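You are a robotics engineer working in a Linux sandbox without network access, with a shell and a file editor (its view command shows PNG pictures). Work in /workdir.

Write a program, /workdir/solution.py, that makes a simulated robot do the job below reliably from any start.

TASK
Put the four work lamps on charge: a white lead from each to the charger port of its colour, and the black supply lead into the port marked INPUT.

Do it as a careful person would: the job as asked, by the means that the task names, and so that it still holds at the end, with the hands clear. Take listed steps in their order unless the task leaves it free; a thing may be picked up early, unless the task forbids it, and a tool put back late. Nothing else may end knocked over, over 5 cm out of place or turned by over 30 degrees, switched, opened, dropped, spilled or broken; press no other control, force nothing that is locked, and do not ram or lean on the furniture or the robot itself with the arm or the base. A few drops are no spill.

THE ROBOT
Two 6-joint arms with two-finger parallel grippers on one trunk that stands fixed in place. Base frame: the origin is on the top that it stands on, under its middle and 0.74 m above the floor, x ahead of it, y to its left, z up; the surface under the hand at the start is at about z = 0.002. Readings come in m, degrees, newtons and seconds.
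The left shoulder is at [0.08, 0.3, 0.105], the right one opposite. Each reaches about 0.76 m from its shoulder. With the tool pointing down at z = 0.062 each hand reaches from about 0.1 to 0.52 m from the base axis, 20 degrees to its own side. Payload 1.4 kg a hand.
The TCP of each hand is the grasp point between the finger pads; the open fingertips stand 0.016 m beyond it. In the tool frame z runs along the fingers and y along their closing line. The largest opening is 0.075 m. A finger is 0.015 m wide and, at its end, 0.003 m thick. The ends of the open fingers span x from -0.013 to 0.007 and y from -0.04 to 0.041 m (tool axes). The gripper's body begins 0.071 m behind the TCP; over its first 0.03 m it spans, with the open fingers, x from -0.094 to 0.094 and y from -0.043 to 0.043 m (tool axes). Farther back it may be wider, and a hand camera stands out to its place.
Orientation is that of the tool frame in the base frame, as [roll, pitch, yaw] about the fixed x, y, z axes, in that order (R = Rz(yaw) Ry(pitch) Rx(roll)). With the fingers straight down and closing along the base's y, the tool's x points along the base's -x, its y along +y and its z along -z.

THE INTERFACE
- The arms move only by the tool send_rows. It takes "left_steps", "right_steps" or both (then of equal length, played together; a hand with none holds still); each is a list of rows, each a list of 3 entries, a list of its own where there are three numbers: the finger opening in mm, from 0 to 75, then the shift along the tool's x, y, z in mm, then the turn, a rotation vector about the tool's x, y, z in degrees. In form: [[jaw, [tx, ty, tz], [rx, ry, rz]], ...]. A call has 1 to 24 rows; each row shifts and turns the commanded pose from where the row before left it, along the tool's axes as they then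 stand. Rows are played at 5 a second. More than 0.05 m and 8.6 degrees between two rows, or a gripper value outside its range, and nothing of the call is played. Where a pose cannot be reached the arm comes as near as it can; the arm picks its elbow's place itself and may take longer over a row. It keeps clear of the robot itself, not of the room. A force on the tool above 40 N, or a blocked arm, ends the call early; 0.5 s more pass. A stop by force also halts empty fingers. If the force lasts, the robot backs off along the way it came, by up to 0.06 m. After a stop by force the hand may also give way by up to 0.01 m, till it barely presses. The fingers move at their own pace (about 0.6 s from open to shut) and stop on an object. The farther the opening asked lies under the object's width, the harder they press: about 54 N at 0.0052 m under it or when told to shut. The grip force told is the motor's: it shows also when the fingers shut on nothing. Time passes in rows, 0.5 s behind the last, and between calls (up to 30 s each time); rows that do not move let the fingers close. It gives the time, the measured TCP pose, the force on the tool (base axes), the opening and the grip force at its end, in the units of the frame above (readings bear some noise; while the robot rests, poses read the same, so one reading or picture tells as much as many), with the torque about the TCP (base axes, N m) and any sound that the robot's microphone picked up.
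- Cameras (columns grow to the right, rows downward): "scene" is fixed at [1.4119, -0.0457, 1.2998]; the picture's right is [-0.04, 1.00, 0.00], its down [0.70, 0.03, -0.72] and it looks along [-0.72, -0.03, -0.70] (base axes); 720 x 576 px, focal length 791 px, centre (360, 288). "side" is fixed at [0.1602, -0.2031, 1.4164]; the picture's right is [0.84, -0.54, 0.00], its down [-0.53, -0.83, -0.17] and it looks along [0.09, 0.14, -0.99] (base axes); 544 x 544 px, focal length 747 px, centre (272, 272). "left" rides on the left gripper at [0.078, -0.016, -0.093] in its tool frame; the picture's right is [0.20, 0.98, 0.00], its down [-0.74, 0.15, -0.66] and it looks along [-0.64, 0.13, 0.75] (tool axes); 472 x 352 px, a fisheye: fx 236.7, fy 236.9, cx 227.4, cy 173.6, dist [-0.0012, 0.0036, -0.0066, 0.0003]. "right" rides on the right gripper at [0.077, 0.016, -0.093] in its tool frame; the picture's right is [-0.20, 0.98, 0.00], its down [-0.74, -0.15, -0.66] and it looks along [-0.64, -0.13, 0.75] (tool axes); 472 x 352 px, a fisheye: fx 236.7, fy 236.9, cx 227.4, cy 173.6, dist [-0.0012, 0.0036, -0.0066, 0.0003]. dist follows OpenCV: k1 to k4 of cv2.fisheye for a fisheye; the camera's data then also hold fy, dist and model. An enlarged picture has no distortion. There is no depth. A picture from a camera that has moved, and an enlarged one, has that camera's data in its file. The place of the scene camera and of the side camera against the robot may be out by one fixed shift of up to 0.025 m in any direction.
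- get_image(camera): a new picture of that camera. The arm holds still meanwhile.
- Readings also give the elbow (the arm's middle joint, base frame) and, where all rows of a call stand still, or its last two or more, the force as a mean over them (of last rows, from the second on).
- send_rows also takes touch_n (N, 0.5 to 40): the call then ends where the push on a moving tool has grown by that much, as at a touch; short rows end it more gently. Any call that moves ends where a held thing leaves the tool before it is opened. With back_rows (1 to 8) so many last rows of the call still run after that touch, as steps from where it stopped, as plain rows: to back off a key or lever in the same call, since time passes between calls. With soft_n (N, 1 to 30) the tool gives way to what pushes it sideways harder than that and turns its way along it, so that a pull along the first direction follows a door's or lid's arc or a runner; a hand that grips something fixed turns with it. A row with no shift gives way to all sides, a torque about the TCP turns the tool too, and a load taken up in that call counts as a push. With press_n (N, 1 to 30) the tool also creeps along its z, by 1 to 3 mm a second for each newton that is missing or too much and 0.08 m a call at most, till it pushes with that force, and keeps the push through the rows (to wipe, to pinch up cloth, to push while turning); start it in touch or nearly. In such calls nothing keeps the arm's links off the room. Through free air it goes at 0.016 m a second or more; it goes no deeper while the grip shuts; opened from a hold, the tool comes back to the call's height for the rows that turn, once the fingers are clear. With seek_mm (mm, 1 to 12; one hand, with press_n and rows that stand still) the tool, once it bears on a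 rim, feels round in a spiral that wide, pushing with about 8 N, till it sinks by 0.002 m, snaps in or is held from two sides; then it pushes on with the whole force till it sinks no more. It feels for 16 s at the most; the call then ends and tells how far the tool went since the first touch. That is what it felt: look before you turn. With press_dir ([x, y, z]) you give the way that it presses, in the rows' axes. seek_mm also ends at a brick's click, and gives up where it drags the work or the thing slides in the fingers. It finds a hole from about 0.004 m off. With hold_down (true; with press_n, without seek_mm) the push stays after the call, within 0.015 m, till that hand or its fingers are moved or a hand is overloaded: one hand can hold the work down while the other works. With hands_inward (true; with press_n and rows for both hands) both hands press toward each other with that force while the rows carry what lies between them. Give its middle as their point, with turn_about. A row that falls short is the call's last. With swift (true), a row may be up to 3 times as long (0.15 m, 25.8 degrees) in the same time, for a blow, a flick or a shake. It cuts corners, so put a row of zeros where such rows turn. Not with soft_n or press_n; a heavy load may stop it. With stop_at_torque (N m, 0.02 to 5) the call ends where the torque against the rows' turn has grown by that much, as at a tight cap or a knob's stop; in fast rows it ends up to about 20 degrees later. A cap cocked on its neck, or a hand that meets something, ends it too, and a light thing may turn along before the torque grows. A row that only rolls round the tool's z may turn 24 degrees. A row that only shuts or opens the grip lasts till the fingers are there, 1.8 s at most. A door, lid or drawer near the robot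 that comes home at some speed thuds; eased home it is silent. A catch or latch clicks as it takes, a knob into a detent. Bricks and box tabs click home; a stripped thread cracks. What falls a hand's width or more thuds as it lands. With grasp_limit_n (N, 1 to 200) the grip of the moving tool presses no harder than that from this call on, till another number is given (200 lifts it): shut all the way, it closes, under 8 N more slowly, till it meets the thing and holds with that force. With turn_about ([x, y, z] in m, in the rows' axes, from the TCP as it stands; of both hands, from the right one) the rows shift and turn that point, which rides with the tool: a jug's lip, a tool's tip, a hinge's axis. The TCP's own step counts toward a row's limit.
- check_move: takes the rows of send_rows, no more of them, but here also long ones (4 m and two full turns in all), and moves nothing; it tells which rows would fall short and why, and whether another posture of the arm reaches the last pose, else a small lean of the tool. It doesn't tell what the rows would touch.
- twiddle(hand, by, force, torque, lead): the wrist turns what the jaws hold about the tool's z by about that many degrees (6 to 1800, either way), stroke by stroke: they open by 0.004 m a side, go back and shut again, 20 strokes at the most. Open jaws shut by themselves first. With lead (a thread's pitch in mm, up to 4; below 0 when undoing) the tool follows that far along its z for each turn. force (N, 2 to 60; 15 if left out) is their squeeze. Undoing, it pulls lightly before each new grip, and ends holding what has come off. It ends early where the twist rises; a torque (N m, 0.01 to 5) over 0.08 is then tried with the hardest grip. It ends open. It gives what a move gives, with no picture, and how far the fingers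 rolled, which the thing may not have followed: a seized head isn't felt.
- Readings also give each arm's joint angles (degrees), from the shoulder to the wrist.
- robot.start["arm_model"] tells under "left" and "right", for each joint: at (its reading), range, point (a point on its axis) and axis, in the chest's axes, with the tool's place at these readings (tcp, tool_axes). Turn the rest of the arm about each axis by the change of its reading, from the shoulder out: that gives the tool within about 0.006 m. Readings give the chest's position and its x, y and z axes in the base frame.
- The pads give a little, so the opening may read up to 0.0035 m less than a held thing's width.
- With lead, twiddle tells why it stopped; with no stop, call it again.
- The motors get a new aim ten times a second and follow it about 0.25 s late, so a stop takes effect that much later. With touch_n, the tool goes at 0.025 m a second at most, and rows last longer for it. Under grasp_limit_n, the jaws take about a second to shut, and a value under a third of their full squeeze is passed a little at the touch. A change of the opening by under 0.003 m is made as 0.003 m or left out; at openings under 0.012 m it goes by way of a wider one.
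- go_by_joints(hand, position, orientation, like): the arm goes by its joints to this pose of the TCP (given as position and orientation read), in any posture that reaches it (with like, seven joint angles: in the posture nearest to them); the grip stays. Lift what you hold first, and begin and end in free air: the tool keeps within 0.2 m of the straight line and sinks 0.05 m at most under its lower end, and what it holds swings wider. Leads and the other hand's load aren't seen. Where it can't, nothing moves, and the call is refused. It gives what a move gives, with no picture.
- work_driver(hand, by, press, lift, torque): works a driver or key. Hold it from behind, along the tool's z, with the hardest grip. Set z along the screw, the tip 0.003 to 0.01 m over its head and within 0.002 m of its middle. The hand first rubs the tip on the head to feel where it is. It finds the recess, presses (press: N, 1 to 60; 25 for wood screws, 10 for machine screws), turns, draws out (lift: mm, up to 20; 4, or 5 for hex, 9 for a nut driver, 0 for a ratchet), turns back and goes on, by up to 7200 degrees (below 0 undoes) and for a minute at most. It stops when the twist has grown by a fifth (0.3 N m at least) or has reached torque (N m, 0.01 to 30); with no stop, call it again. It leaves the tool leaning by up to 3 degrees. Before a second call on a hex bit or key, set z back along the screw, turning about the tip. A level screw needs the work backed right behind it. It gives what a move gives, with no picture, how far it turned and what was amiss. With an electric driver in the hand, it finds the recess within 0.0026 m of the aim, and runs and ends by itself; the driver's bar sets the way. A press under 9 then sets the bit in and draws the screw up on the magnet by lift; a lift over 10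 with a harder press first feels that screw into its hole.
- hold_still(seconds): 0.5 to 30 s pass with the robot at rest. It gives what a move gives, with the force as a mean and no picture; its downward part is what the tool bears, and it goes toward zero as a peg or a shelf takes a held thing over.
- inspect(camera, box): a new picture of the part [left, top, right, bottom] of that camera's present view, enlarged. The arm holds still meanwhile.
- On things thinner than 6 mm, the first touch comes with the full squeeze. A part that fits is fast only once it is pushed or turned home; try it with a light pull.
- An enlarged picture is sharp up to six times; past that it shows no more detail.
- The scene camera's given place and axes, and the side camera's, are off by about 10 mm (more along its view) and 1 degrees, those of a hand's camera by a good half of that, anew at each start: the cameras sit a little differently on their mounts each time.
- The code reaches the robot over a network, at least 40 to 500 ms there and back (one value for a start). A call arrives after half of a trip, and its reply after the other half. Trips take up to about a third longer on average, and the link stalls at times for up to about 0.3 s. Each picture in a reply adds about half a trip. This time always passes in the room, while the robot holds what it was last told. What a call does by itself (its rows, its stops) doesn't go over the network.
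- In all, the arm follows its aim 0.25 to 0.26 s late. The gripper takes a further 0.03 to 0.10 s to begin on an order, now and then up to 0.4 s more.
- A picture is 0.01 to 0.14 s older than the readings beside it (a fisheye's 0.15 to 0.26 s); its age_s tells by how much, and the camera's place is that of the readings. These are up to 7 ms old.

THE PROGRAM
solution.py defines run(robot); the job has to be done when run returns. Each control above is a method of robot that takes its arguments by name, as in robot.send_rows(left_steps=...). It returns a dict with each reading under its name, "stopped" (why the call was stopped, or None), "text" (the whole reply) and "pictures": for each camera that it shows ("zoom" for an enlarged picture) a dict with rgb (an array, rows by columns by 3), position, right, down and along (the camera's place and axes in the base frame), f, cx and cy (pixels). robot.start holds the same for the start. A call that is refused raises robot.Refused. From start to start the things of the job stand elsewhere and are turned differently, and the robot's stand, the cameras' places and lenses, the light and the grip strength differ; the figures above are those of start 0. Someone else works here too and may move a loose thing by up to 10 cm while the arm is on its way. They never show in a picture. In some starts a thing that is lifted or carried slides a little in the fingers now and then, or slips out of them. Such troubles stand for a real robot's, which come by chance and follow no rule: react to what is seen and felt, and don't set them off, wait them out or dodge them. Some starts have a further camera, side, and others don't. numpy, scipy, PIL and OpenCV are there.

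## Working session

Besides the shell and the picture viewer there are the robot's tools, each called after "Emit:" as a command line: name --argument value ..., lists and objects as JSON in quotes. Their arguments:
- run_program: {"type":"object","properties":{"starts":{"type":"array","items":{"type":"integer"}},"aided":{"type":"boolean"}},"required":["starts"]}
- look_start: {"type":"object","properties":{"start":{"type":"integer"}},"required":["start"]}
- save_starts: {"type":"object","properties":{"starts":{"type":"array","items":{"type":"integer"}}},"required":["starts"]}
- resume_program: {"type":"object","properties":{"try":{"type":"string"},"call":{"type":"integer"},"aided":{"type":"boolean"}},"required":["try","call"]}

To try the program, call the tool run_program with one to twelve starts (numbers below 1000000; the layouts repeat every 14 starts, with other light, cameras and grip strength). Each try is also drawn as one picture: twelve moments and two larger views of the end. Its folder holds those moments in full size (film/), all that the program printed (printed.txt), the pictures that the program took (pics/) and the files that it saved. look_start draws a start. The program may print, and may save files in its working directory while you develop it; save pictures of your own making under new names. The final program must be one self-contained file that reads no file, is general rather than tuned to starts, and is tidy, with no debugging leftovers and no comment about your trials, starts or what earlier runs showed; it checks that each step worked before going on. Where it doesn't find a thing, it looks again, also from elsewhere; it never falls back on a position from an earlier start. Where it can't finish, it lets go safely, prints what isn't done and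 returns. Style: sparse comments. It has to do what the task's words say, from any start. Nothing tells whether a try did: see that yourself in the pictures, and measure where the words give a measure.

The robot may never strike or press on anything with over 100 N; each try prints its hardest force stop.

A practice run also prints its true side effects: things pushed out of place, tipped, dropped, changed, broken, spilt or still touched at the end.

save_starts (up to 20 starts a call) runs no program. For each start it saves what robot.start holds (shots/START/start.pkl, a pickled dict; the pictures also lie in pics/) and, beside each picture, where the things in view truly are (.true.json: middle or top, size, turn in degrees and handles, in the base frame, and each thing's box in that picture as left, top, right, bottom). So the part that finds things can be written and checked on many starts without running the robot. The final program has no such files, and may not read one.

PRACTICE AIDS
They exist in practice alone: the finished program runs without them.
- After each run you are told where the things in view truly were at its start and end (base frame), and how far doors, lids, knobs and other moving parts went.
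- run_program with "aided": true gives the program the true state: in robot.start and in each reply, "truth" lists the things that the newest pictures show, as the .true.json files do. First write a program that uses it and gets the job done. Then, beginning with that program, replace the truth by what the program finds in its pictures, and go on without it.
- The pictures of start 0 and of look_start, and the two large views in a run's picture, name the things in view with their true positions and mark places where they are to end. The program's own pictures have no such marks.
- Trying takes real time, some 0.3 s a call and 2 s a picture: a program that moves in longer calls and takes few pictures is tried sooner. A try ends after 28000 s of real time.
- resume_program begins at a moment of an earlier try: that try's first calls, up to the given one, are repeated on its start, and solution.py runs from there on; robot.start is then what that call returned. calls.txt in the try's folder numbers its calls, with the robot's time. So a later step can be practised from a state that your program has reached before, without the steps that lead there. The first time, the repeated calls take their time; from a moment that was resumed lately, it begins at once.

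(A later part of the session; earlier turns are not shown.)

```bash
cd /workdir && cat src/p0.py src/p1.py src/p2.py
```

```text
import os, pickle, sys, traceback, time  #D
KEPT = []; NOTE = ['']; CLOCK = [0.0, 0]; REPLAY = None; OUT = ['.']  #D
def log(*a, lv=1):  #D
    import numpy as np  #D
    with np.printoptions(precision=2, suppress=True, linewidth=250):  #D
        s = '%6.1f %3d ' % tuple(CLOCK) + ' '.join(('%.3g' % x if isinstance(x, float) else str(x)) for x in a)  #D
    with open(OUT[0] + '/log.txt', 'a') as f: f.write(('   .' if lv > 1 else '') + s + '\n')  #D
def keep(arm, view, pic, box):  #D
    os.makedirs(OUT[0] + '/k', exist_ok=True); n = CLOCK[1]; view.n = n  #D
    who = '/'.join(f.name for f in traceback.extract_stack()[-5:-2])  #D
    pickle.dump(dict(pose=view.pose, side=arm.side, mount=arm.mount, nominal=arm.nominal, read=arm.read, q=arm.q, gap=arm.gap, box=box, who=who, note=NOTE[0], t=arm.reply['t']), open(OUT[0] + '/k/%03d.pkl' % n, 'wb'))  #D
    log('pic', n, arm.side, who, lv=2)  #D
def untape(path):  #D
    import cv2  #D
    name, given, reply = pickle.load(open(path, 'rb'))  #D
    for p in reply.get('pictures', {}).values(): p['rgb'] = cv2.imdecode(p['rgb'], -1)  #D
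    return name, given, reply  #D
class Tape:  #D
    def __init__(self, robot):  #D
        self._robot = robot; self.Refused = robot.Refused; os.makedirs(OUT[0] + '/tape', exist_ok=True); CLOCK[:] = 0.0, -1  #D
        self.start = self._call('start', {})  #D
    def _call(self, name, given):  #D
        import cv2  #D
        CLOCK[1] += 1; n = CLOCK[1]; path = OUT[0] + '/tape/%03d.pkl' % n  #D
        if REPLAY and n <= REPLAY[1]:  #D
            src = '/workdir/runs/%s/tape/%03d.pkl' % (REPLAY[0], n); was, _, reply = untape(src)  #D
            if was != name: raise SystemExit('tape differs at %d: %s, not %s' % (n, was, name))  #D
            if not os.path.lexists(path): os.symlink(os.path.realpath(src), path)  #D
        else:  #D
            try: reply = self._robot.start if name == 'start' else getattr(self._robot, name)(**given)  #D
            except self.Refused as e: reply = dict(refused=str(e)); log('REFUSED', name, e)  #D
            pics = {k: dict(p, rgb=cv2.imencode('.png', p['rgb'])[1]) for k, p in reply.get('pictures', {}).items()}  #D
            pickle.dump((name, given, dict(reply, pictures=pics)), open(path, 'wb'))  #D
        if 'refused' in reply: raise self.Refused(reply['refused'])  #D
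        CLOCK[0] = reply.get('t', CLOCK[0])  #D
        return reply  #D
    def __getattr__(self, name):  #D
        return lambda **given: self._call(name, given)  #D
def S6(x):  #D
    import numpy as np  #D
    return np.r_[np.degrees(x[:3]), x[3:] * 1000]  #D
def P3(M):  #D
    import numpy as np  #D
    return '(%.0f %.0f %.0f, %.0f)' % (*(M[:3, 3] * 1000), np.degrees(np.arctan2(M[1, 0], M[0, 0])))  #D
"""Plugs the four work lamps and the supply lead into the charger."""
import contextlib
import functools
import itertools
import math
import re

import cv2
import numpy as np
from scipy import ndimage, optimize, sparse
from scipy.sparse import csgraph
from scipy.spatial.transform import Rotation

MM = 1e-3
TABLE_Z, TOP_Z = 2 * MM, 54 * MM
DOWN = np.diag([-1.0, 1.0, -1.0])
EX, EY, EZ = np.eye(3)


# ---------------------------------------------------------------- geometry

def rotv(v):
    return cv2.Rodrigues(np.asarray(v, float))[0]


def logr(R):
    return Rotation.from_matrix(R).as_rotvec()


def yawed(angle):
    return rotv(EZ * angle)


def frame(R=np.eye(3), p=(0, 0, 0)):
    M = np.eye(4)
    M[:3, :3], M[:3, 3] = R, p
    return M


def shift(x=0.0, y=0.0, z=0.0):
    return frame(p=(x, y, z))


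def inv(M):
    return frame(M[:3, :3].T, -M[:3, :3].T @ M[:3, 3])


def apply(M, P):
    return np.asarray(P, float) @ M[:3, :3].T + M[:3, 3]


def nudge(M, x):
    """M turned by x[:3] and shifted by x[3:] in its own axes."""
    return M @ frame(rotv(x[:3]), x[3:])


def offset(A, B):
    D = inv(A) @ B
    return np.r_[logr(D[:3, :3]), D[:3, 3]]


def heading(M):
    return np.arctan2(M[1, 0], M[0, 0])


def level(M, z):
    return frame(yawed(heading(M)), (M[0, 3], M[1, 3], z))


def pitched(angle):
    return frame(rotv(EY * angle))


def unit(v):
    v = np.asarray(v, float)
    return v / (np.linalg.norm(v, axis=-1, keepdims=True) + 1e-12)


def dist(a, b):
    return np.linalg.norm(np.asarray(a) - np.asarray(b), axis=-1)


def wrap(a):
    return (a + np.pi) % (2 * np.pi) - np.pi


def line(a, b, n):
    """n samples of a straight edge given in mm: rows of point and direction."""
    a, b = np.array(a, float) * MM, np.array(b, float) * MM
    s = (np.arange(n)[:, None] + 0.5) / n
    return np.hstack([a + s * (b - a), np.tile(unit(b - a), (n, 1))])


def within(polygon, points, margin=0.0):
    """Whether points lie in a convex polygon, as cv2.convexHull orders it."""
    inside = True
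    for corner, side in zip(polygon, unit(np.roll(polygon, -1, 0) - polygon)):
        inside = inside & (side[0] * (points[..., 1] - corner[1]) - side[1] * (points[..., 0] - corner[0]) > -margin)
    return inside


def patch(M, x, y, z=0.0):
    """Corners of a rectangle of a frame, given by its ranges in mm."""
    return apply(M, np.array([(a, b, z) for a in x for b in y]) * MM)


def block(M, x, y, z):
    return np.vstack([patch(M, x, y, height) for height in z])


def down_at(x, y, z, yaw=0.0):
    return frame(yawed(yaw) @ DOWN, (x, y, z))


# ---------------------------------------------------------------- pictures

def told_pose(pic):
    axes = np.array([pic["right"], pic["down"], pic["along"]], float).T
    return frame(Rotation.from_matrix(axes).as_matrix(), pic["position"])


class Lens:
    """Chooses boxes in a fisheye picture; an enlargement shows the square round a box's undistorted corners."""

    def __init__(self, pic):
        rows, cols = np.shape(pic["rgb"])[:2]
        u, half, top, tall = np.meshgrid(np.arange(40, cols - 39, 6), np.arange(30, cols // 2, 5),
                                         np.arange(0, rows // 2, 6), (0.25, 0.6, 1.0))
        boxes = np.stack([u - half, top, u + half, top + 2 * half * tall], -1).reshape(-1, 4).astype(int)
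        d = (boxes[:, [[0, 1], [2, 1], [0, 3], [2, 3]]] - (pic["cx"], pic["cy"])) / pic["f"]
        angle = np.linalg.norm(d, axis=-1, keepdims=True) + 1e-9
        valid = (angle.max((1, 2)) < 1.04) & (boxes[:, 0] >= 0) & (boxes[:, 2] <= cols) & (boxes[:, 3] <= rows)
        flat = (d / angle * np.tan(angle))[valid]
        self.boxes, self.middle = boxes[valid], (flat.max(1) + flat.min(1)) / 2
        self.half = (flat.max(1) - flat.min(1)).max(1) / 2

    def box(self, P):
        flat = P[:, :2] / np.maximum(P[:, 2:], 0.3 * np.linalg.norm(P, axis=1, keepdims=True))
        beyond = np.abs(flat - self.middle[:, None]).max(-1) - 0.97 * self.half[:, None]
        return self.boxes[np.argmin(self.half + 12 * np.clip(beyond, 0, None).mean(1))].tolist()


class View:
    """An enlarged picture; pose is the camera's place in the base frame."""

    def __init__(self, pic, pose):
        self.rgb = np.asarray(pic["rgb"])[..., :3].astype(np.float32)
        self.f = float(pic["f"])
        self.c = np.array([pic["cx"], pic["cy"]], float) - 0.5
        self.pose = pose
        self.size = np.array(self.rgb.shape[1::-1])
        self.smooth = cv2.GaussianBlur(self.rgb, (0, 0), 0.8)
        self.covers = []

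    def slopes(self):
        """Colour gradients with soft shading taken out, in percent of the brightness."""
        broad = cv2.GaussianBlur(self.rgb, (0, 0), 3.5)
        fine = (self.smooth - 0.7 * broad).astype(np.float32)
        return [np.gradient(fine, axis=k) * 100 / (broad.mean(2, keepdims=True) + 30) for k in (1, 0)]

    def project(self, P):
        return self.c + self.f * P[..., :2] / np.maximum(P[..., 2:], 1e-3)

    def inside(self, uv, margin=2):
        return ((uv >= margin) & (uv <= self.size - 1 - margin)).all(-1)

    def sees(self, P):
        """Whether points in the camera's frame are in the picture and clear of the fingers."""
        seen = self.inside(self.project(P)) & (P[..., 2] > 0.01)
        for cover in self.covers:
            seen &= ~within(cover, P[..., :2] / np.maximum(P[..., 2:], 1e-3), 0.003)
        return seen

    def hide(self, corners):
        """Leaves out what lies behind a solid with these corners in the base frame."""
        P = apply(inv(self.pose), corners)
        self.covers.append(cv2.convexHull((P[:, :2] / np.maximum(P[:, 2:], 0.02)).astype(np.float32))[:, 0])

    def sample(self, uv, img=None):
        img = self.smooth if img is None else img
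        m = uv.reshape(-1, uv.shape[-2], 2).astype(np.float32)
        out = cv2.remap(img, m, None, cv2.INTER_LINEAR, borderMode=cv2.BORDER_REPLICATE)
        return out.reshape(uv.shape[:-1] + img.shape[2:])

    def trace(self, M, edges):
        """Pixels and picture normals of edge samples whose frame lies at M in the camera's."""
        uv = self.project(apply(M, edges[:, :3]))
        t = unit(self.project(apply(M, edges[:, :3] + 1e-4 * edges[:, 3:6])) - uv)
        return uv, t[:, ::-1] * [1, -1]

    def search(self, uv, normal, reach, strength):
        """Finds the best step along each normal; strength scores the colour gradients."""
        s = np.arange(-reach - 1.0, reach + 1.1, 0.5)
        along = normal[:, ::-1] * [-1, 1]
        pts = uv[:, None] + s[:, None] * normal[:, None]
        prof = sum(self.sample(pts + k * along[:, None]) for k in (-2, -1, 0, 1, 2)) / 5
        score = strength(prof[:, 2:] - prof[:, :-2]) * 100 / (prof.mean((1, 2))[:, None] + 30)
        s = s[1:-1]
        peak = (score[:, 1:-1] >= score[:, :-2]) & (score[:, 1:-1] > score[:, 2:])
        merit = np.sqrt(np.clip(score[:, 1:-1], 0, None)) * peak / (1 + (s[1:-1] / reach) ** 2)
        k, i = merit.argmax(1) + 1, np.arange(len(uv))
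        a, b, c = score[i, k - 1], score[i, k], score[i, k + 1]
        d = s[k] + 0.25 * (a - c) / np.minimum(a - 2 * b + c, -1e-6)
        found = uv + np.clip(d, -reach, reach)[:, None] * normal
        return found, np.where(self.inside(found, 3) & (merit.max(1) > 0), b, 0.0)


def fit_edges(M, parts, reaches, prior, bleed=0.5):
    """Fits a pose in the camera's frame to edges; gives the pose and each sample's error in pixels.

    parts(M) lists (view, edges, strength). Blur shifts edges, so each part may swell by about bleed pixels."""
    steps = np.eye(6) * 1e-6
    for reach in reaches:
        hits = []
        for view, edges, strength in parts(M):
            edges = edges[view.sees(apply(M, edges[:, :3]))]
            if len(edges):
                uv, normal = view.trace(M, edges)
                hits.append((view, edges[:, :3], normal, *view.search(uv, normal, reach, strength)))
        if not hits:
            return M, np.full(1, np.inf)
        trust = np.clip(np.concatenate([hit[4] for hit in hits]) / 3 - 0.3, 0, 1)
        member = np.repeat(np.eye(len(hits)), [len(hit[1]) for hit in hits], 0)
        scale, swell = max(0.5, reach / 5), np.zeros(len(hits))

        def errors(M):
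            pixels = [((view.project(apply(M, P)) - found) * normal).sum(1) for view, P, normal, found, _ in hits]
            return np.concatenate([np.concatenate(pixels) + member @ swell, prior(M), swell / bleed])

        for _ in range(4):
            r = errors(M)
            J = np.array([(errors(nudge(M, step)) - r) * 1e6 for step in steps]).T
            pad = np.zeros((len(r) - len(trust) - len(hits), len(hits)))
            J = np.hstack([J, np.vstack([member, pad, np.eye(len(hits)) / bleed])])
            w = np.ones(len(r))
            w[:len(trust)] = trust / (scale ** 2 + r[:len(trust)] ** 2)
            x = -np.linalg.solve(J.T @ (J * w[:, None]), J.T @ (r * w))
            M, swell = nudge(M, x[:6]), swell + x[6:]
    return M, np.where(trust > 0.2, np.abs(errors(M)[:len(trust)]), np.inf)


def vote(view, M, edges, moves):
    """Of many small moves of a pose, the one that lays the edges best on sharp steps, and its score."""
    edges = edges[view.sees(apply(M, edges[:, :3]))]
    if not len(edges):
        return M, 0.0
    P, normal = edges[:, :3], view.trace(M, edges)[1]
    uv = view.project(apply(M, P + moves[:, None, 3:] + np.cross(moves[:, None, :3], P)))
    gradient = sum(view.sample(uv, slope) * normal[:, k, None] for k, slope in enumerate(view.slopes))
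    score = np.sqrt(np.minimum(differs(gradient), 12)).mean(1)
    return nudge(M, moves[score.argmax()]), float(score.max())


def brighter(gradient):
    return gradient.mean(-1)


def differs(gradient):
    grey = gradient.mean(-1)
    return np.sqrt(grey ** 2 + 2 * ((gradient - grey[..., None]) ** 2).sum(-1))


class Map:
    """A picture laid onto a level plane; rows run along x, columns along y."""

    def __init__(self, view, x, y, z, cell):
        grid = np.meshgrid(np.arange(x[0], x[1], cell), np.arange(y[0], y[1], cell), indexing="ij")
        self.points, self.cell = np.stack([*grid, np.full_like(grid[0], z)], -1), cell
        P = apply(inv(view.pose), self.points)
        self.rgb, self.seen = view.sample(view.project(P), view.rgb), view.sees(P)
        self.tone = np.log(self.rgb.mean(2) + 12)
        self.vivid = (self.rgb.max(2) - self.rgb.min(2)) / (self.rgb.max(2) + 20)

    def sweep(self, layers, angles, score, apart):
        """Best places and headings by score(box); box gives a layer's mean over a patch (mm) and its share seen."""
        rows, cols = self.seen.shape
        size = int(np.hypot(rows, cols)) + 2
        seen = self.seen.astype(np.float32)
        best, facing = np.full((rows, cols), -np.inf, np.float32), np.zeros((rows, cols))
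        for angle in angles:
            A = cv2.getRotationMatrix2D(((cols - 1) / 2, (rows - 1) / 2), -np.degrees(angle), 1)
            A[:, 2] += (size - cols) / 2, (size - rows) / 2
            turned = [cv2.warpAffine(layer * seen, A, (size, size)) for layer in [*layers, seen]]
            memory = {}

            def mean(k, shape):
                if (k, shape) not in memory:
                    memory[k, shape] = cv2.blur(turned[k], shape, borderType=cv2.BORDER_CONSTANT)
                return memory[k, shape]

            def box(k, x, y, length, width):
                shape = tuple(2 * int(v * MM / self.cell / 2) + 1 for v in (width, length))
                B = A + [[0, 0, y * MM / self.cell], [0, 0, x * MM / self.cell]]
                total, share = (cv2.warpAffine(mean(i, shape), B, (cols, rows), flags=cv2.WARP_INVERSE_MAP | 1)
                                for i in (k, len(layers)))
                return total / np.maximum(share, 1e-3), share

            value = score(box)
            facing[value > best] = angle
            best = np.maximum(best, value)
        peaks = np.argwhere((best == ndimage.maximum_filter(best, 2 * int(apart / self.cell) + 1)) & (best > 0))
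        found = [(float(best[i, j]), frame(yawed(facing[i, j]), self.points[i, j])) for i, j in peaks]
        return sorted(found, key=lambda f: -f[0])


def around(p, radius):
    return (p[0] - radius, p[0] + radius), (p[1] - radius, p[1] + radius)
```

```bash
cd /workdir && cat src/p3.py src/p4.py
```

```text
# ---------------------------------------------------------------- fingers

TIP_Z = 16 * MM
FINGER_EDGES = [((5.85, 3.5, 11.94), (5.75, 7.34, -9.75), 16), ((5.73, 8.39, -13.43), (5.6, 15.54, -30.38), 20),
                ((5.67, 1.06, 15.8), (5.67, 1.74, 15.8), 2), ((-35.83, 1.21, -17.68), (-12.57, -0.25, 6.66), 16)]


def finger_edges(gap):
    """Outline of both fingers in the tool frame; the inner edges show only when well open."""
    out = []
    for side in (-1, 1):
        for a, b, n in FINGER_EDGES[:4 if gap > 0.04 else 3]:
            a, b = (np.array([x, side * (gap / MM / 2 + y), z]) for x, y, z in (a, b))
            out.append(line(a, b, n) * [1, 1, 1, side, side, side])
    return np.vstack(out)


def finger_covers(mount, gap):
    """What the fingers hide, as polygons on the camera's unit plane."""
    pieces = [[(6, 0, 16), (6, 3, 16), (-4, 0, 16), (6, 8, -12), (6, 0, -12), (-30, 0, -12)],
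              [(6, 8, -11), (6, 0, -11), (-30, 0, -11), (6, 32, -68), (6, 0, -68), (-80, 0, -68), (-80, 32, -68)]]
    covers = []
    for side, piece in itertools.product((-1, 1), pieces):
        P = apply(inv(mount), (np.array(piece) * MM + EY * gap / 2) * [1, side, 1])
        covers.append(cv2.convexHull((P[:, :2] / P[:, 2:]).astype(np.float32))[:, 0])
    return covers


def find_mount(shots, nominal):
    """The camera's pose in the tool frame, from pictures of the fingers at known openings."""
    for view, _ in shots:
        view.covers = []
    models = [(view, finger_edges(gap), brighter) for view, gap in shots]
    shades = [cv2.GaussianBlur(np.log(view.rgb.mean(2) + 10), (0, 0), 2.5) for view, _ in shots]
    span = np.arange(-120, 121, 3.0)
    grid = np.stack(np.meshgrid(span, span), -1).reshape(-1, 1, 2)
    start, tries = inv(nominal), []
    for depth in np.arange(-30, 31, 6) * MM:
        M, score = shift(z=depth) @ start, 0
        for (view, edges, _), shade in zip(models, shades):
            uv, n = view.trace(M, edges)
            step = view.sample(uv + 6 * n + grid, shade) - view.sample(uv - 6 * n + grid, shade)
            score = score + np.clip(step, -0.4, 0.4).sum(1)
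        move = grid[score.argmax(), 0] / view.f * apply(M, (0, 0, 0.005))[2]
        tries.append((score.max(), shift(*move) @ M))

    def prior(M):
        return offset(nominal, inv(M)) / [0.012, 0.012, 0.012, 0.008, 0.008, 0.012]

    fits = [fit_edges(M, lambda M: models, (16, 12, 8, 5, 3, 3), prior)
            for _, M in sorted(tries, key=lambda t: -t[0])[:3]]
    M, error = max(fits, key=lambda fit: (fit[1] < 0.7).sum())
    return inv(M), (error < 0.7).sum() / max(np.isfinite(error).sum(), 0.5 * len(error))


# ---------------------------------------------------------------- plugs
# A plug's frame lies in the middle of its shoulder, x out of the tip, z up.

def ring(x, r, n=24):
    a = np.arange(n) * 2 * np.pi / n
    return np.c_[np.full(n, x), r * np.cos(a), r * np.sin(a)]


def slab(x, w, h):
    return np.array([(x, a * w, b * h) for a in (-1, 1) for b in (-1, 1)], float)


def rounded_box(x0, x1, w, h, r):
    turns = [unit(d) for d in itertools.product((0, 0.5, 1), repeat=3) if max(d) == 1]
    return np.array([(x, a * (w - r), b * (h - r)) + r * d * (s, a, b) for x, s in ((x0 + r, -1), (x1 - r, 1))
                     for a in (-1, 1) for b in (-1, 1) for d in turns])


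def arc(x, r, a0, a1, n):
    a = np.radians(np.linspace(a0, a1, n))
    return np.c_[np.full(n, x * MM), r * MM * np.sin(a), r * MM * np.cos(a), np.zeros(n), np.cos(a), -np.sin(a)]


class Shape:
    def __init__(self, width, height, reach, body, tip, creases):
        self.width, self.height, self.reach = width * MM, height * MM, reach * MM
        self.body, self.tip, self.creases = np.vstack(body) * MM, np.vstack(tip) * MM, np.vstack(creases)


FLAT = Shape(16, 9.4, 9, [rounded_box(-28, 0, 8, 4.7, 2.1)], [slab(0, 6, 2.25), slab(6.95, 6, 2.25), slab(9, 5.4, 0.9)],
             [line((0, -5.5, 2.25), (0, 5.5, 2.25), 12), *(line((9, -5, z), (9, 5, z), 12) for z in (-0.9, 0.9)),
              *(line((0.5, y, 2.25), (6.7, y, 2.25), 8) for y in (-6, 6)),
              *(line((7, 6 * side, 2.25), (9, 5.4 * side, 0.9), 3) for side in (-1, 1))])
ROUND = Shape(10.3, 10.3, 9.05, [ring(-27.7, 4.3), ring(-25.85, 5.16), ring(-0.64, 5.16), ring(0, 4.56)],
              [ring(0, 2.73), ring(7.42, 2.73), ring(9.05, 1.62)],
              [arc(0, 2.73, -65, 65, 9), arc(9.05, 1.62, -70, 70, 7), arc(0, 4.56, -70, 70, 11),
               arc(-0.64, 5.16, -70, 70, 11)])
SHAPES = {"flat": FLAT, "round": ROUND, "black": ROUND}
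LIKELY = 0.6


def outline(view, M, points, spacing):
    """Edge samples round a convex part's silhouette, normals outward, and the silhouette itself."""
    uv = view.project(apply(M, points)).astype(np.float32)
    hull = cv2.convexHull(uv, returnPoints=False)[:, 0]
    a, b = points[hull], points[np.roll(hull, -1)]
    run = np.r_[0, np.cumsum(dist(uv[hull], uv[np.roll(hull, -1)]))]
    s = np.arange(spacing / 2, run[-1], spacing)
    k = np.searchsorted(run, s) - 1
    t = ((s - run[k]) / (run[k + 1] - run[k]))[:, None]
    return np.hstack([a[k] + t * (b[k] - a[k]), unit(b[k] - a[k])]), uv[hull]


def plug_parts(view, M, kind, back=-1.0):
    """The plug's visible edges ahead of x = back."""
    shape = SHAPES[kind]
    px = view.f / M[2, 3] * MM
    body, body_hull = outline(view, M, shape.body, max(2.0, 0.8 * px))
    tip, tip_hull = outline(view, M, shape.tip, max(2.0, 0.8 * px))
    body = body[(body[:, 0] > back) & ((body[:, 0] > -26 * MM) | (np.abs(body[:, 1]) > 3.5 * MM))]
    body = body[~within(tip_hull, view.project(apply(M, body[:, :3])), 0.3 * px)]
    tip = tip[tip[:, 0] > 0.6 * MM]
    if inv(M)[0, 3] > 0.02 and px > 4:
        tip = shape.creases if kind == "flat" else np.vstack([tip, shape.creases])
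    else:
        tip = tip[~within(body_hull, view.project(apply(M, tip[:, :3])))]
    return [(view, body, differs), (view, tip, differs)]


def lying(view, guess, loose=1.0):
    """A prior for a plug on the table."""
    return lambda M: offset(guess, view.pose @ M) / [0.02, 0.02 * loose, 0.3, 0.005, 0.005, 0.002 * loose]


def spread(*limits_and_counts):
    axes = [np.linspace(-limit, limit, n) for limit, n in limits_and_counts]
    return [g.ravel() for g in np.meshgrid(*axes)]


def all_edges(parts):
    return np.vstack([edges for _, edges, _ in parts])


def fit_plug(view, guess, kind, loose=1.0):
    """The pose of a lying plug near the guess and the share of its outline that was found."""
    M = inv(view.pose) @ guess
    px = view.f / np.linalg.norm(M[:3, 3]) * MM
    n = 2 * int(np.clip(1.6 * px, 3, 7)) + 1
    along, front, rear = spread((7 * MM, 2 * n + 1), (3 * MM, n), (3 * MM, n))
    moves = np.c_[0 * along, 0 * along, (front - rear) / 0.028, along, front, 0 * along]
    M = vote(view, M, all_edges(plug_parts(view, M, kind)), moves)[0]
    reaches = np.clip(np.round(np.array([0.9, 0.7, 0.5]) * px), 2, 8)
    M, error = fit_edges(M, lambda M: plug_parts(view, M, kind), reaches, lying(view, guess, loose), 0.3)
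    return view.pose @ M, (error < max(0.5, 0.25 * px)).sum() / max(len(error), 30)


def fit_close(view, plug):
    """Like fit_plug, from just above a plug that may also lie with its tail lifted."""
    fits = []
    for guess in (plug.pose, level(plug.pose, plug.pose[2, 3]) @ pitched(0.25)):
        fits += [fit_plug(view, guess @ shift(y=dy * MM), plug.kind, 4.0) for dy in (0, -4, 4)]
        pose, share = max(fits, key=lambda fit: fit[1])
        if share > 0.9:
            break
    return pose, share


def likeness(view, plug, kind):
    """From 0 to about 1: body, strain relief and cord stand out alike, and all round them is table."""
    shape, M, sign = SHAPES[kind], inv(view.pose) @ plug, -1 if kind == "black" else 1
    x, y = np.meshgrid(np.arange(-62.0, 35), np.arange(-22.0, 23))
    P = apply(M, np.stack([x, y, 0 * x], -1) * MM)
    uv, seen, px = view.project(P), view.sees(P), view.f / np.linalg.norm(M[:3, 3]) * MM
    if seen[(x > -44) & (x < 14) & (np.abs(y) < 11)].mean() < 0.95:
        return 0.0
    colour = np.log(view.sample(uv) + 12)
    tone = sign * colour.mean(-1)
    hull, tip = (outline(view, M, points, 9.0)[1] for points in (shape.body, shape.tip))
    out = ~within(hull, uv, 1.2 * px) & ~within(tip, uv, 1.5 * px) & seen
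    body = within(hull, uv, -1.2 * px) & ~within(tip, uv, px) & seen
    flanks = [out & (x > -28) & (x < 0) & (side * y > 0) for side in (-1, 1)]
    close, far = within(hull, uv, 4.5 * px), np.abs(y) > 11
    if body.sum() < 100 or min((flank & part).sum() for flank in flanks for part in (close, far)) < 20:
        return 0.0
    ground = np.percentile(tone[(flanks[0] | flanks[1]) & close], 35)
    contrast = np.median(tone[body]) - ground
    left, right = (np.median(colour[flank & far], 0) for flank in flanks)
    crevice = contrast > 1.3 or np.abs(left - right).max() > 0.45 or max(np.ptp(left), np.ptp(right)) > 0.3
    if contrast < 0.2 or (crevice and kind == "black"):
        return 0.0
    on = np.clip((tone - ground) / contrast * 2.5 - 0.4, 0, 1)
    thin = np.clip((tone - ndimage.grey_opening(tone, (9, 9))) / contrast * 2.5 - 0.4, 0, 1) * seen

    def share(patch):
        return on[patch].mean() if patch.sum() > 8 else 0.3

    def cord(beyond):
        fan = (beyond > 3) & (beyond < 22) & (np.abs(y) < 4 + 0.7 * beyond)
        return (thin * fan).max(0)[fan.any(0)].mean()

    relief = share(out & (x < -29) & (x > -36) & (np.abs(y) <= 1))
    neck = min(share(out & (x < -31) & (x > -42) & (side * y >= 4) & (side * y <= 8)) for side in (-1, 1))
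    nose = share(out & (x > 1) & (x < 14) & (np.abs(y) <= shape.width / MM / 2 + 1))
    stray = sum(share(flank & close) for flank in flanks) + neck + nose + 1.5 * cord(x - 10)
    return max(0.0, 0.55 * share(body) + 0.1 * relief + 0.35 * cord(-35 - x) - 0.25 * stray)


def middle_of(plug):
    return apply(plug, (-14 * MM, 0, 0))


class Plug:
    """A loose plug; mate is the one at the other end of its lead."""

    def __init__(self, kind, pose, merit=0.0):
        self.kind, self.pose, self.merit, self.mate = kind, pose, merit, None

    @property
    def place(self):
        return middle_of(self.pose)[:2]


def plug_guesses(view, x, y, kinds):
    top = Map(view, x, y, 8 * MM, 1.25 * MM)
    for kind in kinds:
        half, sign = SHAPES[kind].width / MM / 2, -1 if kind == "black" else 1

        def score(box):
            quarters = [box(0, dx, dy * (half - 2.3), 10, 3) for dx in (-7, 7) for dy in (-1, 1)]
            inner = np.min([value for value, _ in quarters], 0)
            sides = np.sort([box(0, dx, dy * (half + 6), 10, 3)[0] for dx in (-7, 7) for dy in (-1, 1)], 0)[2]
            ends = [np.minimum(box(0, dx, -5.5, 5, 3)[0], box(0, dx, 5.5, 5, 3)[0]) for dx in (-23, 23)]
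            ends.append(np.minimum(box(0, -32, 0, 9, 7)[0], box(0, 32, 0, 9, 7)[0]))
            clear = (np.min([share for _, share in quarters], 0) > 0.9) & (box(1, 0, 0, 24, 6)[0] < 0.36)
            return np.where(clear, inner - np.max([sides, *ends], 0) - 0.06, 0).astype(np.float32)

        peaks = top.sweep([sign * top.tone, top.vivid], np.radians(np.arange(0, 180, 10)), score, 0.01)
        for (_, middle), turn in itertools.product(peaks[:16], (0, np.pi)):
            yield kind, level(middle, TABLE_Z + SHAPES[kind].height / 2) @ frame(yawed(turn)) @ shift(14 * MM)


def examine(view, guess, kind):
    """The plug of this kind that fits best near the guess; a merit over LIKELY means that it is one."""
    plugs = []
    for pitch, loose, doubt in ((0.0, 1.0, 0.0), (0.4, 4.0, 0.03)):
        pose, share = fit_plug(view, guess @ pitched(pitch), kind, loose)
        alike = likeness(view, pose, kind)
        plugs.append(Plug(kind, pose, (share + alike) / 2 - doubt))
        if share > 0.78 or alike < 0.36:
            break
    return max(plugs, key=lambda plug: plug.merit)


def find_plugs(view, x, y, kinds=tuple(SHAPES), least=LIKELY):
    """Plugs lying in this part of the table, best first."""
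    found, kept = [], []
    for kind, guess in plug_guesses(view, x, y, kinds):
        if likeness(view, guess, kind) > 0.1:
            along = max((-11, -6, 0, 6, 11), key=lambda d: likeness(view, guess @ shift(d * MM), kind))
            found += [examine(view, guess @ shift(d * MM), kind) for d in {0, along}]
    # The top of a flat plug can pass for a round one, but not the other way round.
    for plug in sorted(found, key=lambda p: -p.merit - 0.12 * (p.kind == "flat")):
        if plug.merit > least and all(dist(plug.place, other.place) > 0.014 for other in kept):
            kept.append(plug)
    return kept


def fit_seated(view, port, kind):
    """How deep in mm a plug sits in a port, by the part of it that shows, and the share of its edges found."""
    shape = SHAPES[kind]
    view.hide(block(port, (0, 40), (-60, 60), (-26, 26.5)))
    home = inv(view.pose) @ port

    def parts(M):
        return plug_parts(view, M, kind)[:1]

    def prior(M):
        return offset(home, M) / [0.02, 0.02, 0.02, 0.01, 0.0006, 0.0003]

    along, aside = spread((6 * MM, 31), (2 * MM, 9))
    M = home @ shift(-3 * MM)
    M = vote(view, M, all_edges(parts(M)), np.c_[0 * along, 0 * along, 0 * along, along, aside, 0 * along])[0]
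    M, error = fit_edges(M, parts, (5, 4, 3), prior, 0.3)
    return (offset(home, M)[3] + shape.reach) / MM, (error < 1.2).sum() / max(len(error), 30)


HELD = frame(np.diag([1.0, -1.0, -1.0]))
GRIP_BACK = 17 * MM


def usual_hold(kind):
    """Where a plug sits in the tool frame when it was pinched with the fingertips on the table."""
    return shift(GRIP_BACK, 0, TIP_Z - SHAPES[kind].height / 2) @ HELD


def fit_held(view, mount, kind, guess, play):
    """The pose of a held plug in the tool frame, and the share of its edges that was found."""
    eye = inv(mount)

    def parts(M):
        return plug_parts(view, M, kind, max(-12 * MM, 11 * MM - (mount @ M)[0, 3]))

    def prior(M):
        return offset(guess, mount @ M) / [0.01, 0.04, 0.012, 0.006, 0.0003, play]

    along, down, pitch = spread((9 * MM, 91), (4 * MM, 5), (0.16, 5))
    M = eye @ guess
    M = vote(view, M, all_edges(parts(M)), np.c_[0 * along, pitch, 0 * along, along, 0 * along, down])[0]
    M, error = fit_edges(M, parts, (8, 5, 3, 3), prior, 0.3)
    return mount @ M, (error < 1.2).mean()
```

```bash
cd /workdir && cat src/p5.py src/p6.py
```

```text
# ---------------------------------------------------------------- lamps and charger
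# Their frames lie on top, x toward the side with the ports.

LABELS = (-64, -32, 32, 64)
HUES = {"red": 0, "yellow": 48, "green": 130, "blue": 222}
LAMP_PORT = frame(yawed(np.pi), (35 * MM, 0, -26.1 * MM))
CHARGER_PORT = frame(yawed(np.pi), (13.4 * MM, 0, -26 * MM))


def rectangle(x, y, length, width, n, cut=2.5):
    a, b = length / 2, width / 2
    ends = [((a, cut - b), (a, b - cut)), ((a - cut, b), (cut - a, b)),
            ((-a, b - cut), (-a, cut - b)), ((cut - a, -b), (a - cut, -b))]
    return np.vstack([line((x + q[0], y + q[1], 0), (x + p[0], y + p[1], 0), n) for p, q in ends])


def dot(x, y, r):
    a = np.arange(8) * np.pi / 4
    return np.c_[(x + r * np.cos(a)) * MM, (y + r * np.sin(a)) * MM, 0 * a, np.sin(a), -np.cos(a), 0 * a]


PANEL = rectangle(0, 0, 50.3, 70.3, 24)
LEDS = np.vstack([dot((i - 1.5) * 11.333, (j - 2.5) * 10.625, 1.6) for i in range(4) for j in range(6)])
LABEL_EDGES = [rectangle(0, y, 19.8, 28, 16).reshape(2, 2, 16, 6)[:, k].reshape(-1, 6) for y in LABELS for k in (0, 1)]


def leaves_white(gradient):
    return -gradient.min(-1)


def enters_white(gradient):
    return gradient.max(-1)


def leaves_yellow(gradient):
    return gradient[..., 2] - gradient[..., :2].mean(-1)


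def colour_at(view, M, points):
    """The name of the colour that a view shows at these points (mm) of a frame, or None."""
    P = apply(inv(view.pose) @ M, np.array(points) * MM)
    P = P[view.sees(P)]
    if len(P) < len(points) / 3:
        return None
    hsv = cv2.cvtColor(view.sample(view.project(P)[None]) / 255, cv2.COLOR_RGB2HSV)[0]
    votes = {name: hsv[np.abs(wrap(np.radians(hsv[:, 0] - hue))) < (0.42 if hue < 60 else 0.75), 1]
             for name, hue in HUES.items()}
    name = max(votes, key=lambda n: votes[n].sum())
    return name if (votes[name] > 0.25).sum() > 0.4 * len(P) else None


def upright(view, guess):
    """A loose prior that keeps a fitted top about level and at its height."""
    return lambda M: offset(guess, view.pose @ M) / [0.06, 0.06, 1, 0.1, 0.1, 0.008]


def reach_px(view, M, length):
    ends = view.project(apply(M, np.array([[0, 0, 0], [0, length, 0]])))
    return float(np.clip(np.round(dist(*ends)), 3, 25))


def beside(guess):
    """The guess itself, and the same a little to each side."""
    return [guess @ shift(x * MM, y * MM) for x, y in ((0, 0), (0, 4), (0, -4), (4, 0), (-4, 0))]


def fit_lamp(view, guesses):
    """A lamp's pose by its light panel, or None."""
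    M, prior, share = inv(view.pose) @ guesses[0], upright(view, guesses[0]), 0.0
    wide, panel = reach_px(view, M, 6 * MM), [(view, PANEL, leaves_white)]
    for guess in guesses:
        fit, error = fit_edges(inv(view.pose) @ guess, lambda M: panel, (wide, wide, wide // 2 + 1, 3), prior)
        if len(error) >= 55 and (error < 1.3).mean() > share:
            M, share = fit, (error < 1.3).mean()
        if share > 0.95:
            break
    if share < 0.86:
        return None
    parts = panel + [(view, LEDS, leaves_yellow)] * (wide >= 9)
    M, error = fit_edges(M, lambda M: parts, (3, 2, 2), prior)
    M = view.pose @ M
    return M if (error < 1).mean() > 0.5 and abs(M[2, 3] - guesses[0][2, 3]) < 0.02 and M[2, 2] > 0.985 else None


def find_lamps(view, x, y):
    """Lamps whose light panel shows in this part of the table, as (colour, pose)."""
    top = Map(view, x, y, TOP_Z, 1.5 * MM)

    def score(box):
        inner, share = box(0, 0, 0, 46, 66)
        value, sides = np.where(share > 0.55, 3.0, 0), 0
        for dx, dy, length, width in ((29, 0, 5, 60), (-29, 0, 5, 60), (0, 39, 40, 5), (0, -39, 40, 5)):
            rim, seen = box(0, dx, dy, length, width)
            value, sides = np.minimum(value, np.where(seen > 0.25, inner - rim, 3)), sides + (seen > 0.25)
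        return np.where(sides >= 3, value + 0.2 * sides - 1.2, 0).astype(np.float32)

    found = []
    rim = rectangle(0, 0, 60, 79, 8, 6)[:, :3] / MM
    for _, guess in top.sweep([np.log(top.rgb.min(2) + 25)], np.radians(np.arange(-48, 49, 4)), score, 0.04)[:6]:
        M = fit_lamp(view, beside(guess))
        colour = None if M is None else colour_at(view, M, rim)
        if colour:
            found.append((colour, M))
    return found


def label_colours(view, M):
    spots = [(x, dy) for x in (-7, 0, 7) for dy in (-10, 0, 10) if x or dy]
    return [colour_at(view, M, [(x, y + dy, 0) for x, dy in spots]) for y in LABELS]


def label_rows(view, x, y, least):
    """Guesses for the charger's pose at which so many labels show."""
    top = Map(view, x, y, TOP_Z, 1.5 * MM)

    def score(box):
        value, count = 0, 0
        for y in LABELS:
            label, share = box(0, 0, y, 16, 24)
            beside = y + np.sign(y) * (18 if abs(y) > 40 else -18)
            ground = np.maximum(box(0, -14, y, 6, 24)[0], box(0, 0, beside, 16, 5)[0])
            value = value + (share > 0.5) * (np.minimum(label - ground, 0.6) - 0.12)
            count = count + (share > 0.5)
        return np.where(count >= least, value, 0).astype(np.float32)

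    yield from (guess for _, guess in top.sweep([top.vivid], np.radians(np.arange(-16, 17, 2)), score, 0.02)[:4])


def find_charger(view, guesses, colours=None):
    """The charger's pose by its row of labels, and their colours. Once these are known, two labels are enough."""
    best = 0.6, None, None
    for guess in itertools.chain.from_iterable(map(beside, guesses)):
        M = inv(view.pose) @ guess
        wide = reach_px(view, M, 3.5 * MM)
        M, error = fit_edges(M, lambda M: [(view, edges, enters_white) for edges in LABEL_EDGES],
                             (wide, wide, wide, wide // 2 + 1, 3, 2), upright(view, guess), 1.0)
        seen = label_colours(view, view.pose @ M)
        if colours:
            right = any(seen) and all(a == b for a, b in zip(seen, colours) if a)
        else:
            right = len(set(seen) - {None}) == 4
        share = (error < 1).sum() / max(len(error), 135)
        if right and share > best[0]:
            best = share, view.pose @ M, seen
        if best[0] > 0.88:
            break
    return best[1:]
# ---------------------------------------------------------------- cords, rails and free table

STEPS = np.array(sorted(((a, b) for a in range(-2, 3) for b in range(-2, 3) if math.gcd(a, b) == 1),
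                        key=lambda step: np.arctan2(step[1], step[0])))


def cord_gaps(view, plugs):
    """For each round and flat plug: how many mm of white cord are missing on the best smooth way between them."""
    tails = np.array([apply(plug.pose, (-38 * MM, 0, 0))[:2] for plug in plugs])
    loops = np.array([apply(plug.pose, (-0.14, 0, 0))[:2] for plug in plugs])
    low, high = np.minimum(loops - 0.09, tails - 0.03).min(0), np.maximum(loops + 0.09, tails + 0.03).max(0)
    top = Map(view, (low[0], high[0]), (low[1], high[1]), TABLE_Z + 2 * MM, MM)
    tone, seen = np.log(top.rgb.min(2) + 12), ndimage.binary_erosion(top.seen, iterations=4)[::2, ::2]
    nodes = np.arange(len(STEPS) * seen.size).reshape(len(STEPS), *seen.shape)
    i, j = np.indices(seen.shape)
    starts, ends, costs = [], [], []
    for k, step in enumerate(STEPS):
        along = unit(step)
        across = along[::-1] * [-1, 1]

        def stripe(side):
            spots = [(2 * np.stack([j, i], -1) + (side * across + d * along)[::-1]) for d in (-3, -1, 1, 3)]
            return np.mean([view.sample(spot, tone) for spot in spots], 0)

        middle = np.maximum(stripe(-0.5), stripe(0.5))
        white = sum(np.clip((middle - stripe(side)) / 0.3, 0, 1) for side in (-5, 5)) / 2
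        missing = np.where(seen, 1.02 - white ** 2, 0.4) * 2 * np.linalg.norm(step)
        ok = (i >= 2) & (j >= 2) & (i < seen.shape[0] - 2) & (j < seen.shape[1] - 2)
        for turn in (-1, 0, 1):
            starts.append(nodes[(k + turn) % len(STEPS)][ok])
            ends.append(nodes[k, i[ok] + step[0], j[ok] + step[1]])
            costs.append(missing[ok] + 0.7 * abs(turn))
    graph = sparse.csr_matrix((np.concatenate(costs), (np.concatenate(starts), np.concatenate(ends))),
                              shape=(nodes.size, nodes.size))

    def gate(plug, tail, sign):
        a, b = np.round((tail - low) / (2 * MM)).astype(int)
        return nodes[unit(STEPS) @ (sign * plug.pose[:2, 0]) > 0.85, a - 1:a + 2, b - 1:b + 2].ravel()

    gaps = {}
    for start, tail in zip(plugs, tails):
        if start.kind == "round":
            reached = csgraph.dijkstra(graph, indices=gate(start, tail, -1), min_only=True, limit=150)
            gaps.update({(start, end): reached[gate(end, far, 1)].min()
                         for end, far in zip(plugs, tails) if end.kind == "flat"})
    return gaps


RAIL_Z = 35 * MM


def find_rail(view, x, y):
    """A wooden rail that runs along y: the x of its front and the y of its two ends as far as it shows, or None."""
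    top = Map(view, x, y, RAIL_Z, MM)
    red, green, blue = np.moveaxis(np.log(cv2.blur(top.rgb, (3, 3)) + 5), -1, 0)
    wood = top.seen & (red - blue > 0.28) & (red - blue < 1.1) & (red - green > 0.08) & (green - blue > 0.1)
    wood = cv2.morphologyEx(wood.astype(np.uint8), cv2.MORPH_CLOSE, np.ones((3, 13), np.uint8))
    parts, count = ndimage.label(ndimage.binary_opening(wood, np.ones((8, 40))))
    bars = []
    for part in range(1, count + 1):
        points = top.points[parts == part]
        length = np.ptp(points[:, 1])
        width = len(points) * MM ** 2 / length
        if length > 0.1 and 0.011 < width < 0.03:
            bars.append((length, points[:, 0].mean() + width / 2, points[:, 1].min(), points[:, 1].max()))
    return max(bars)[1:] if bars else None


def clutter(view, places):
    """For each place, the share of a plug's room there that is not bare table."""
    low, high = places.min(0) - 0.04, places.max(0) + 0.04
    top = Map(view, (low[0], high[0]), (low[1], high[1]), TABLE_Z + 2 * MM, 1.5 * MM)
    taken = (np.abs(top.tone - ndimage.median_filter(top.tone, 23)) > 0.16) | (top.vivid > 0.35)
    share = cv2.blur(np.where(top.seen, taken, 0.3).astype(np.float32), (25, 39))
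    return share[tuple(((places - low) / top.cell).astype(int).T)]
```

```bash
cd /workdir && cat src/p7.py
```

```text
# ---------------------------------------------------------------- arms

JOINTS = [0, 1, 3, 4, 5, 6]
STIFFNESS = np.array([80, 80, 80, 10, 10, 10.0])
SAFE_Z = 0.082


class Stuck(Exception):
    """A step could not be done."""


class Arm:
    """Poses are given in the base frame; tilt and lift correct what the motors read."""

    def __init__(self, robot, side):
        self.robot, self.side = robot, side
        model, chest = robot.start["arm_model"][side], np.array(robot.start["chest position"])
        self.home = np.radians(model["at"])[JOINTS]
        self.limits = np.radians(model["range"])[JOINTS]
        self.points = np.array(model["point"])[JOINTS] + chest
        self.axes = unit(np.array(model["axis"])[JOINTS])
        self.rest = frame(Rotation.from_matrix(np.array(model["tool_axes"]).T).as_matrix(), model["tcp"] + chest)
        self.rising = np.radians([0.3, 0.85, 0.6, 0.55, 0.55, 0.7])
        self.falling = -np.radians([0.3, 1.15, 1.0, 0.6, 0.55, 0.7])
        self.tilt, self.lift = np.eye(3), 0.0
        self.jaw, self.adrift, self.heard = 75.0, False, ""
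        self.take(robot.start)
        self.command, self.park = self.read.copy(), self.read.copy()
        self.lens = Lens(robot.start["pictures"][side])
        self.mount = self.nominal = inv(self.read) @ told_pose(robot.start["pictures"][side])

    def take(self, reply):
        side = self.side
        self.read = frame(Rotation.from_euler("xyz", reply[side + "_orientation"], degrees=True).as_matrix(),
                          reply[side + "_position"])
        self.q = self.solve(self.read, np.radians(reply[side + "_joint angles"])[JOINTS])[0]
        self.gap, self.force = reply[side + "_finger_gap"], np.array(reply[side + "_ft_force"])
        self.reply = reply

    @property
    def pose(self):
        return frame(self.tilt @ self.read[:3, :3], self.read[:3, 3] + EZ * self.lift)

    def trim(self, view, top):
        """Corrects the readings, and the view, by a lamp's or the charger's level top; gives its corrected pose."""
        before = self.pose
        self.tilt = rotv(np.cross(top[:3, 2], EZ)) @ self.tilt
        self.lift += TOP_Z - (self.pose @ inv(before) @ top)[2, 3]
        view.pose = self.pose @ inv(before) @ view.pose
        log("trim", self.side, np.degrees(logr(self.tilt)), self.lift / MM, lv=2)  #D
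        return self.pose @ inv(before) @ top

    def forward(self, q):
        M, points, axes = np.eye(4), [], []
        for point, axis, turn in zip(self.points, self.axes, q - self.home):
            points.append(apply(M, point))
            axes.append(M[:3, :3] @ axis)
            R = rotv(axis * turn)
            M = M @ frame(R, point - R @ point)
        M, axes = M @ self.rest, np.array(axes)
        return M, np.vstack([np.cross(axes, M[:3, 3] - points).T, axes.T])

    def solve(self, M, q):
        q, scale = q.copy(), np.array([1, 1, 1, 0.2, 0.2, 0.2])
        for _ in range(40):
            at, J = self.forward(q)
            e = np.r_[M[:3, 3] - at[:3, 3], logr(M[:3, :3] @ at[:3, :3].T)] * scale
            if np.abs(e).max() < 2e-6:
                break
            J = J * scale[:, None]
            step = np.linalg.solve(J.T @ J + 1e-5 * np.eye(6), J.T @ e)
            q += step * min(1, 0.3 / np.abs(step).max())
        return q, np.abs(e).max()

    def joints(self, M, q=None):
        read = frame(self.tilt.T @ M[:3, :3], M[:3, 3] - EZ * self.lift)
        return self.solve(read, self.q if q is None else q)

    def reaches(self, M, spare=0.012):
        """Whether the pose, and one a little farther out, lie inside the joints' ranges."""
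        out = unit((M[:3, 3] - self.points[0]) * [1, 1, 0]) * spare
        for target in (M, shift(*out) @ M):
            q, miss = self.joints(target, self.home)
            if miss > 1e-4 or (q < self.limits[:, 0] + 0.02).any() or (q > self.limits[:, 1] - 0.02).any():
                return False
        return True

    def leant(self, M):
        """The pose with the fingers leaning outward as little as brings it in reach, or None."""
        axis = np.cross(unit((M[:3, 3] - self.points[0]) * [1, 1, 0]), EZ)
        poses = (frame(rotv(axis * angle) @ M[:3, :3], M[:3, 3]) for angle in np.arange(0, 0.55, 0.03))
        return next((pose for pose in poses if self.reaches(pose, 0.004)), None)

    def eased(self, M):
        pose = self.leant(M)
        return M if pose is None else pose

    def rows(self, poses):
        """The rows from the command through these poses, and the pose after each row."""
        rows, stops = [], [self.command]
        for M in poses:
            at = stops[-1]
            move, turn = M[:3, 3] - at[:3, 3], logr(M[:3, :3] @ at[:3, :3].T)
            n = int(max(np.linalg.norm(move) / 0.048, np.linalg.norm(turn) / 0.145)) + 1
            for k in range(1, n + 1):
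                R = stops[-1][:3, :3]
                rows.append([float(self.jaw), (R.T @ move / n / MM).tolist(), np.degrees(R.T @ turn / n).tolist()])
                stops.append(frame(rotv(turn * k / n) @ at[:3, :3], at[:3, 3] + move * k / n))
        return rows, stops[1:]

    def allows(self, qs):
        """Whether the arm's own checks let these commands through."""
        if (qs[-1] < self.limits[:, 0]).any() or (qs[-1] > self.limits[:, 1]).any():
            return False
        rows = self.rows([self.forward(q)[0] for q in qs])[0]
        text = self.robot.check_move(**{self.side + "_steps": rows[:24]})["text"]
        if "fall short" in text: log("short", text)  #D
        return "fall short" not in text

    def send(self, poses):
        """Plays the commands; tells whether all of them were let through."""
        (rows, stops), self.heard = self.rows(poses), ""
        for first in range(0, len(rows), 24):
            self.take(self.robot.send_rows(**{self.side + "_steps": rows[first:first + 24]}))
            self.heard += str(self.reply.get("heard", ""))
            if "heard" in self.reply: log("heard", self.reply["heard"])  #D
            if self.reply["stopped"] or "out of reach" in self.reply["text"]: log("STOPPED", self.side, self.reply["stopped"], [k[40:] + str(v) for k, v in self.reply.items() if "reach" in k], self.force, self.gap)  #D
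            if self.reply["stopped"]:
                self.command = self.read.copy()
                self.adrift |= "now the measured" not in str(self.reply["stopped"])
                return False
            short = re.search(r"out of reach.*?row (\d+)", self.reply["text"])
            if short:
                self.command, self.adrift = stops[first + int(short[1]) - 1], True
                return False
        self.command = stops[-1]
        return True

    def drive(self, qs):
        return self.send([self.forward(q)[0] for q in qs])

    def glide(self, goal):
        """Commands in small steps of the joints from the present one to this one."""
        now = self.solve(self.command, self.q)[0]
        steps = int(np.abs(goal - now).max() / 0.1) + 1
        return [now + (goal - now) * k / steps for k in range(1, steps + 1)]

    def relax(self):
        for _ in range(3):
            goal = self.q + (self.rising + self.falling) / 2
            if self.drive(self.glide(goal) + [goal]):
                return

    def rise(self, z=SAFE_Z):
        """Goes straight up into free air; after a hard push or a stop it sets the commanded pose anew there."""
        if self.pose[2, 3] < z - 0.008:
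            self.move(self.eased(shift(z=z - self.pose[2, 3]) @ self.pose), free=False)
        if self.adrift:
            pose = shift(z=0.008) @ self.read
            angles = Rotation.from_matrix(pose[:3, :3]).as_euler("xyz", degrees=True).tolist()
            with contextlib.suppress(self.robot.Refused):
                self.take(self.robot.go_by_joints(hand=self.side, position=pose[:3, 3].tolist(), orientation=angles,
                                                  like=self.reply[self.side + "_joint angles"]))
                self.command, self.adrift = pose, False

    def travel(self, M):
        """Goes to a pose by way of a height that clears everything on the table."""
        self.rise()
        over = shift(z=max(0.0, SAFE_Z - M[2, 3])) @ M
        if abs(wrap(heading(M) - heading(self.pose))) > 2:
            self.move(down_at(*self.pose[:3, 3]))
        return self.move(self.eased(over), self.eased(M))

    def leaning(self, M, force, point):
        """The command under which the soft joints rest at a pose while a point of it pushes with this force."""
        q = self.joints(M)[0]
        J = self.forward(q)[1]
        torque = J.T @ np.r_[force, np.cross(point - M[:3, 3], force)]
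        return q + (self.rising + self.falling) / 2 + torque / STIFFNESS

    def bear(self, M, force, point):
        """Pushes like that, unless the command would come too near the robot's body or a joint's end."""
        qs = self.glide(self.leaning(M, force, point))
        if not self.allows(qs + [self.leaning(M, force + 0.7 * unit(force), point)]):
            return False
        self.drive(qs + qs[-1:] * 2)
        return True

    def path(self, stops, step):
        """Joint angles along straight lines through the stops."""
        at, qs = self.pose, [self.q]
        for M in stops:
            if len(qs) > 1 and np.allclose(M, at):
                continue
            move, turn = M[:3, 3] - at[:3, 3], logr(M[:3, :3] @ at[:3, :3].T)
            n = int(max(np.linalg.norm(move) / step, np.linalg.norm(turn) / (4 * step))) + 1
            for k in np.arange(1, n + 1) / n:
                q, miss = self.joints(frame(rotv(turn * k) @ at[:3, :3], at[:3, 3] + move * k), qs[-1])
                if miss > 0.004:
                    raise Stuck("a pose is out of reach")
                qs.append(np.clip(q, self.limits[:, 0] + 0.02, self.limits[:, 1] - 0.02))
            at = M
        return qs

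    def lead(self, qs):
        """The path's commands: each joint is led by its friction, on the side that it moves to."""
        middle, band = (self.rising + self.falling) / 2, (self.rising - self.falling) / 2
        side, out = np.zeros(6), []
        for a, b in zip(qs, qs[1:]):
            side = np.where(np.abs(b - a) > [6e-4, 6e-4, 6e-4, 1e-3, 1e-3, 3e-3], np.sign(b - a), side)
            out.append(b + middle + band * side)
        return out, side

    def move(self, *stops, step=0.03, free=True):
        """Goes through the stops and gives by how much it missed; in free air it learns the joints' friction."""
        qs = self.path(stops, step)
        commands, side = self.lead(qs)
        whole = self.drive(commands + commands[-1:] * 2 + [qs[-1] + (self.rising + self.falling) / 2])
        miss, twist = np.linalg.norm(offset(self.pose, stops[-1]).reshape(2, 3), axis=1)[::-1]
        self.adrift |= bool(miss > (0.015 if free else 0.03) or twist > 0.12)
        if not whole and (self.reply["stopped"] or miss > 0.008):
            raise Stuck("a move was cut short")
        if free and whole and miss < 0.015:
            short = np.clip(qs[-1] - self.q, -0.006, 0.006) * np.where(np.abs(qs[-1] - qs[0]) > 0.005, 0.7, 0.35)
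            self.rising = np.clip(self.rising + short * (side > 0), -0.01, 0.05)
            self.falling = np.clip(self.falling + short * (side < 0), -0.05, 0.01)
        log("move", self.side, stops[-1][:3, 3] / MM, "err", (self.pose[:3, 3] - stops[-1][:3, 3]) / MM, np.degrees(self.q - qs[-1]), np.degrees(qs[-1] - qs[0]), lv=2)  #D
        return miss

    def grip(self, jaw):
        self.jaw = jaw
        self.send([self.command] * 2)

    def calibrate(self):
        """Finds where the hand's camera truly sits."""
        side, best = np.sign(self.park[1, 3]), 0.0
        for x, y in ((0.33, 0.2), (0.3, 0.1), (0.3, 0.26)):
            self.travel(down_at(x, side * y, SAFE_Z))
            shots = []
            for jaw in (66, 20):
                self.grip(jaw)
                shots.append((self.look(patch(self.pose, (-25, 18), (-48, 48), 10)), self.gap))
            mount, quality = find_mount(shots, self.nominal)
            log("mount", self.side, S6(offset(self.nominal, mount)), quality)  #D
            if quality > best:
                self.mount, best = mount, quality
            if best > 0.85:
                break
        self.jaw = 75

    def look(self, points):
        """An enlarged picture that shows these points of the base frame, as far as the camera can."""
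        camera = self.pose @ self.mount
        box = self.lens.box(apply(inv(camera), points))
        pic = self.robot.inspect(camera=self.side, box=box)["pictures"]["zoom"]
        view = View(pic, camera)
        view.covers = finger_covers(self.mount, self.gap)
        keep(self, view, pic, box)  #D
        return view
```

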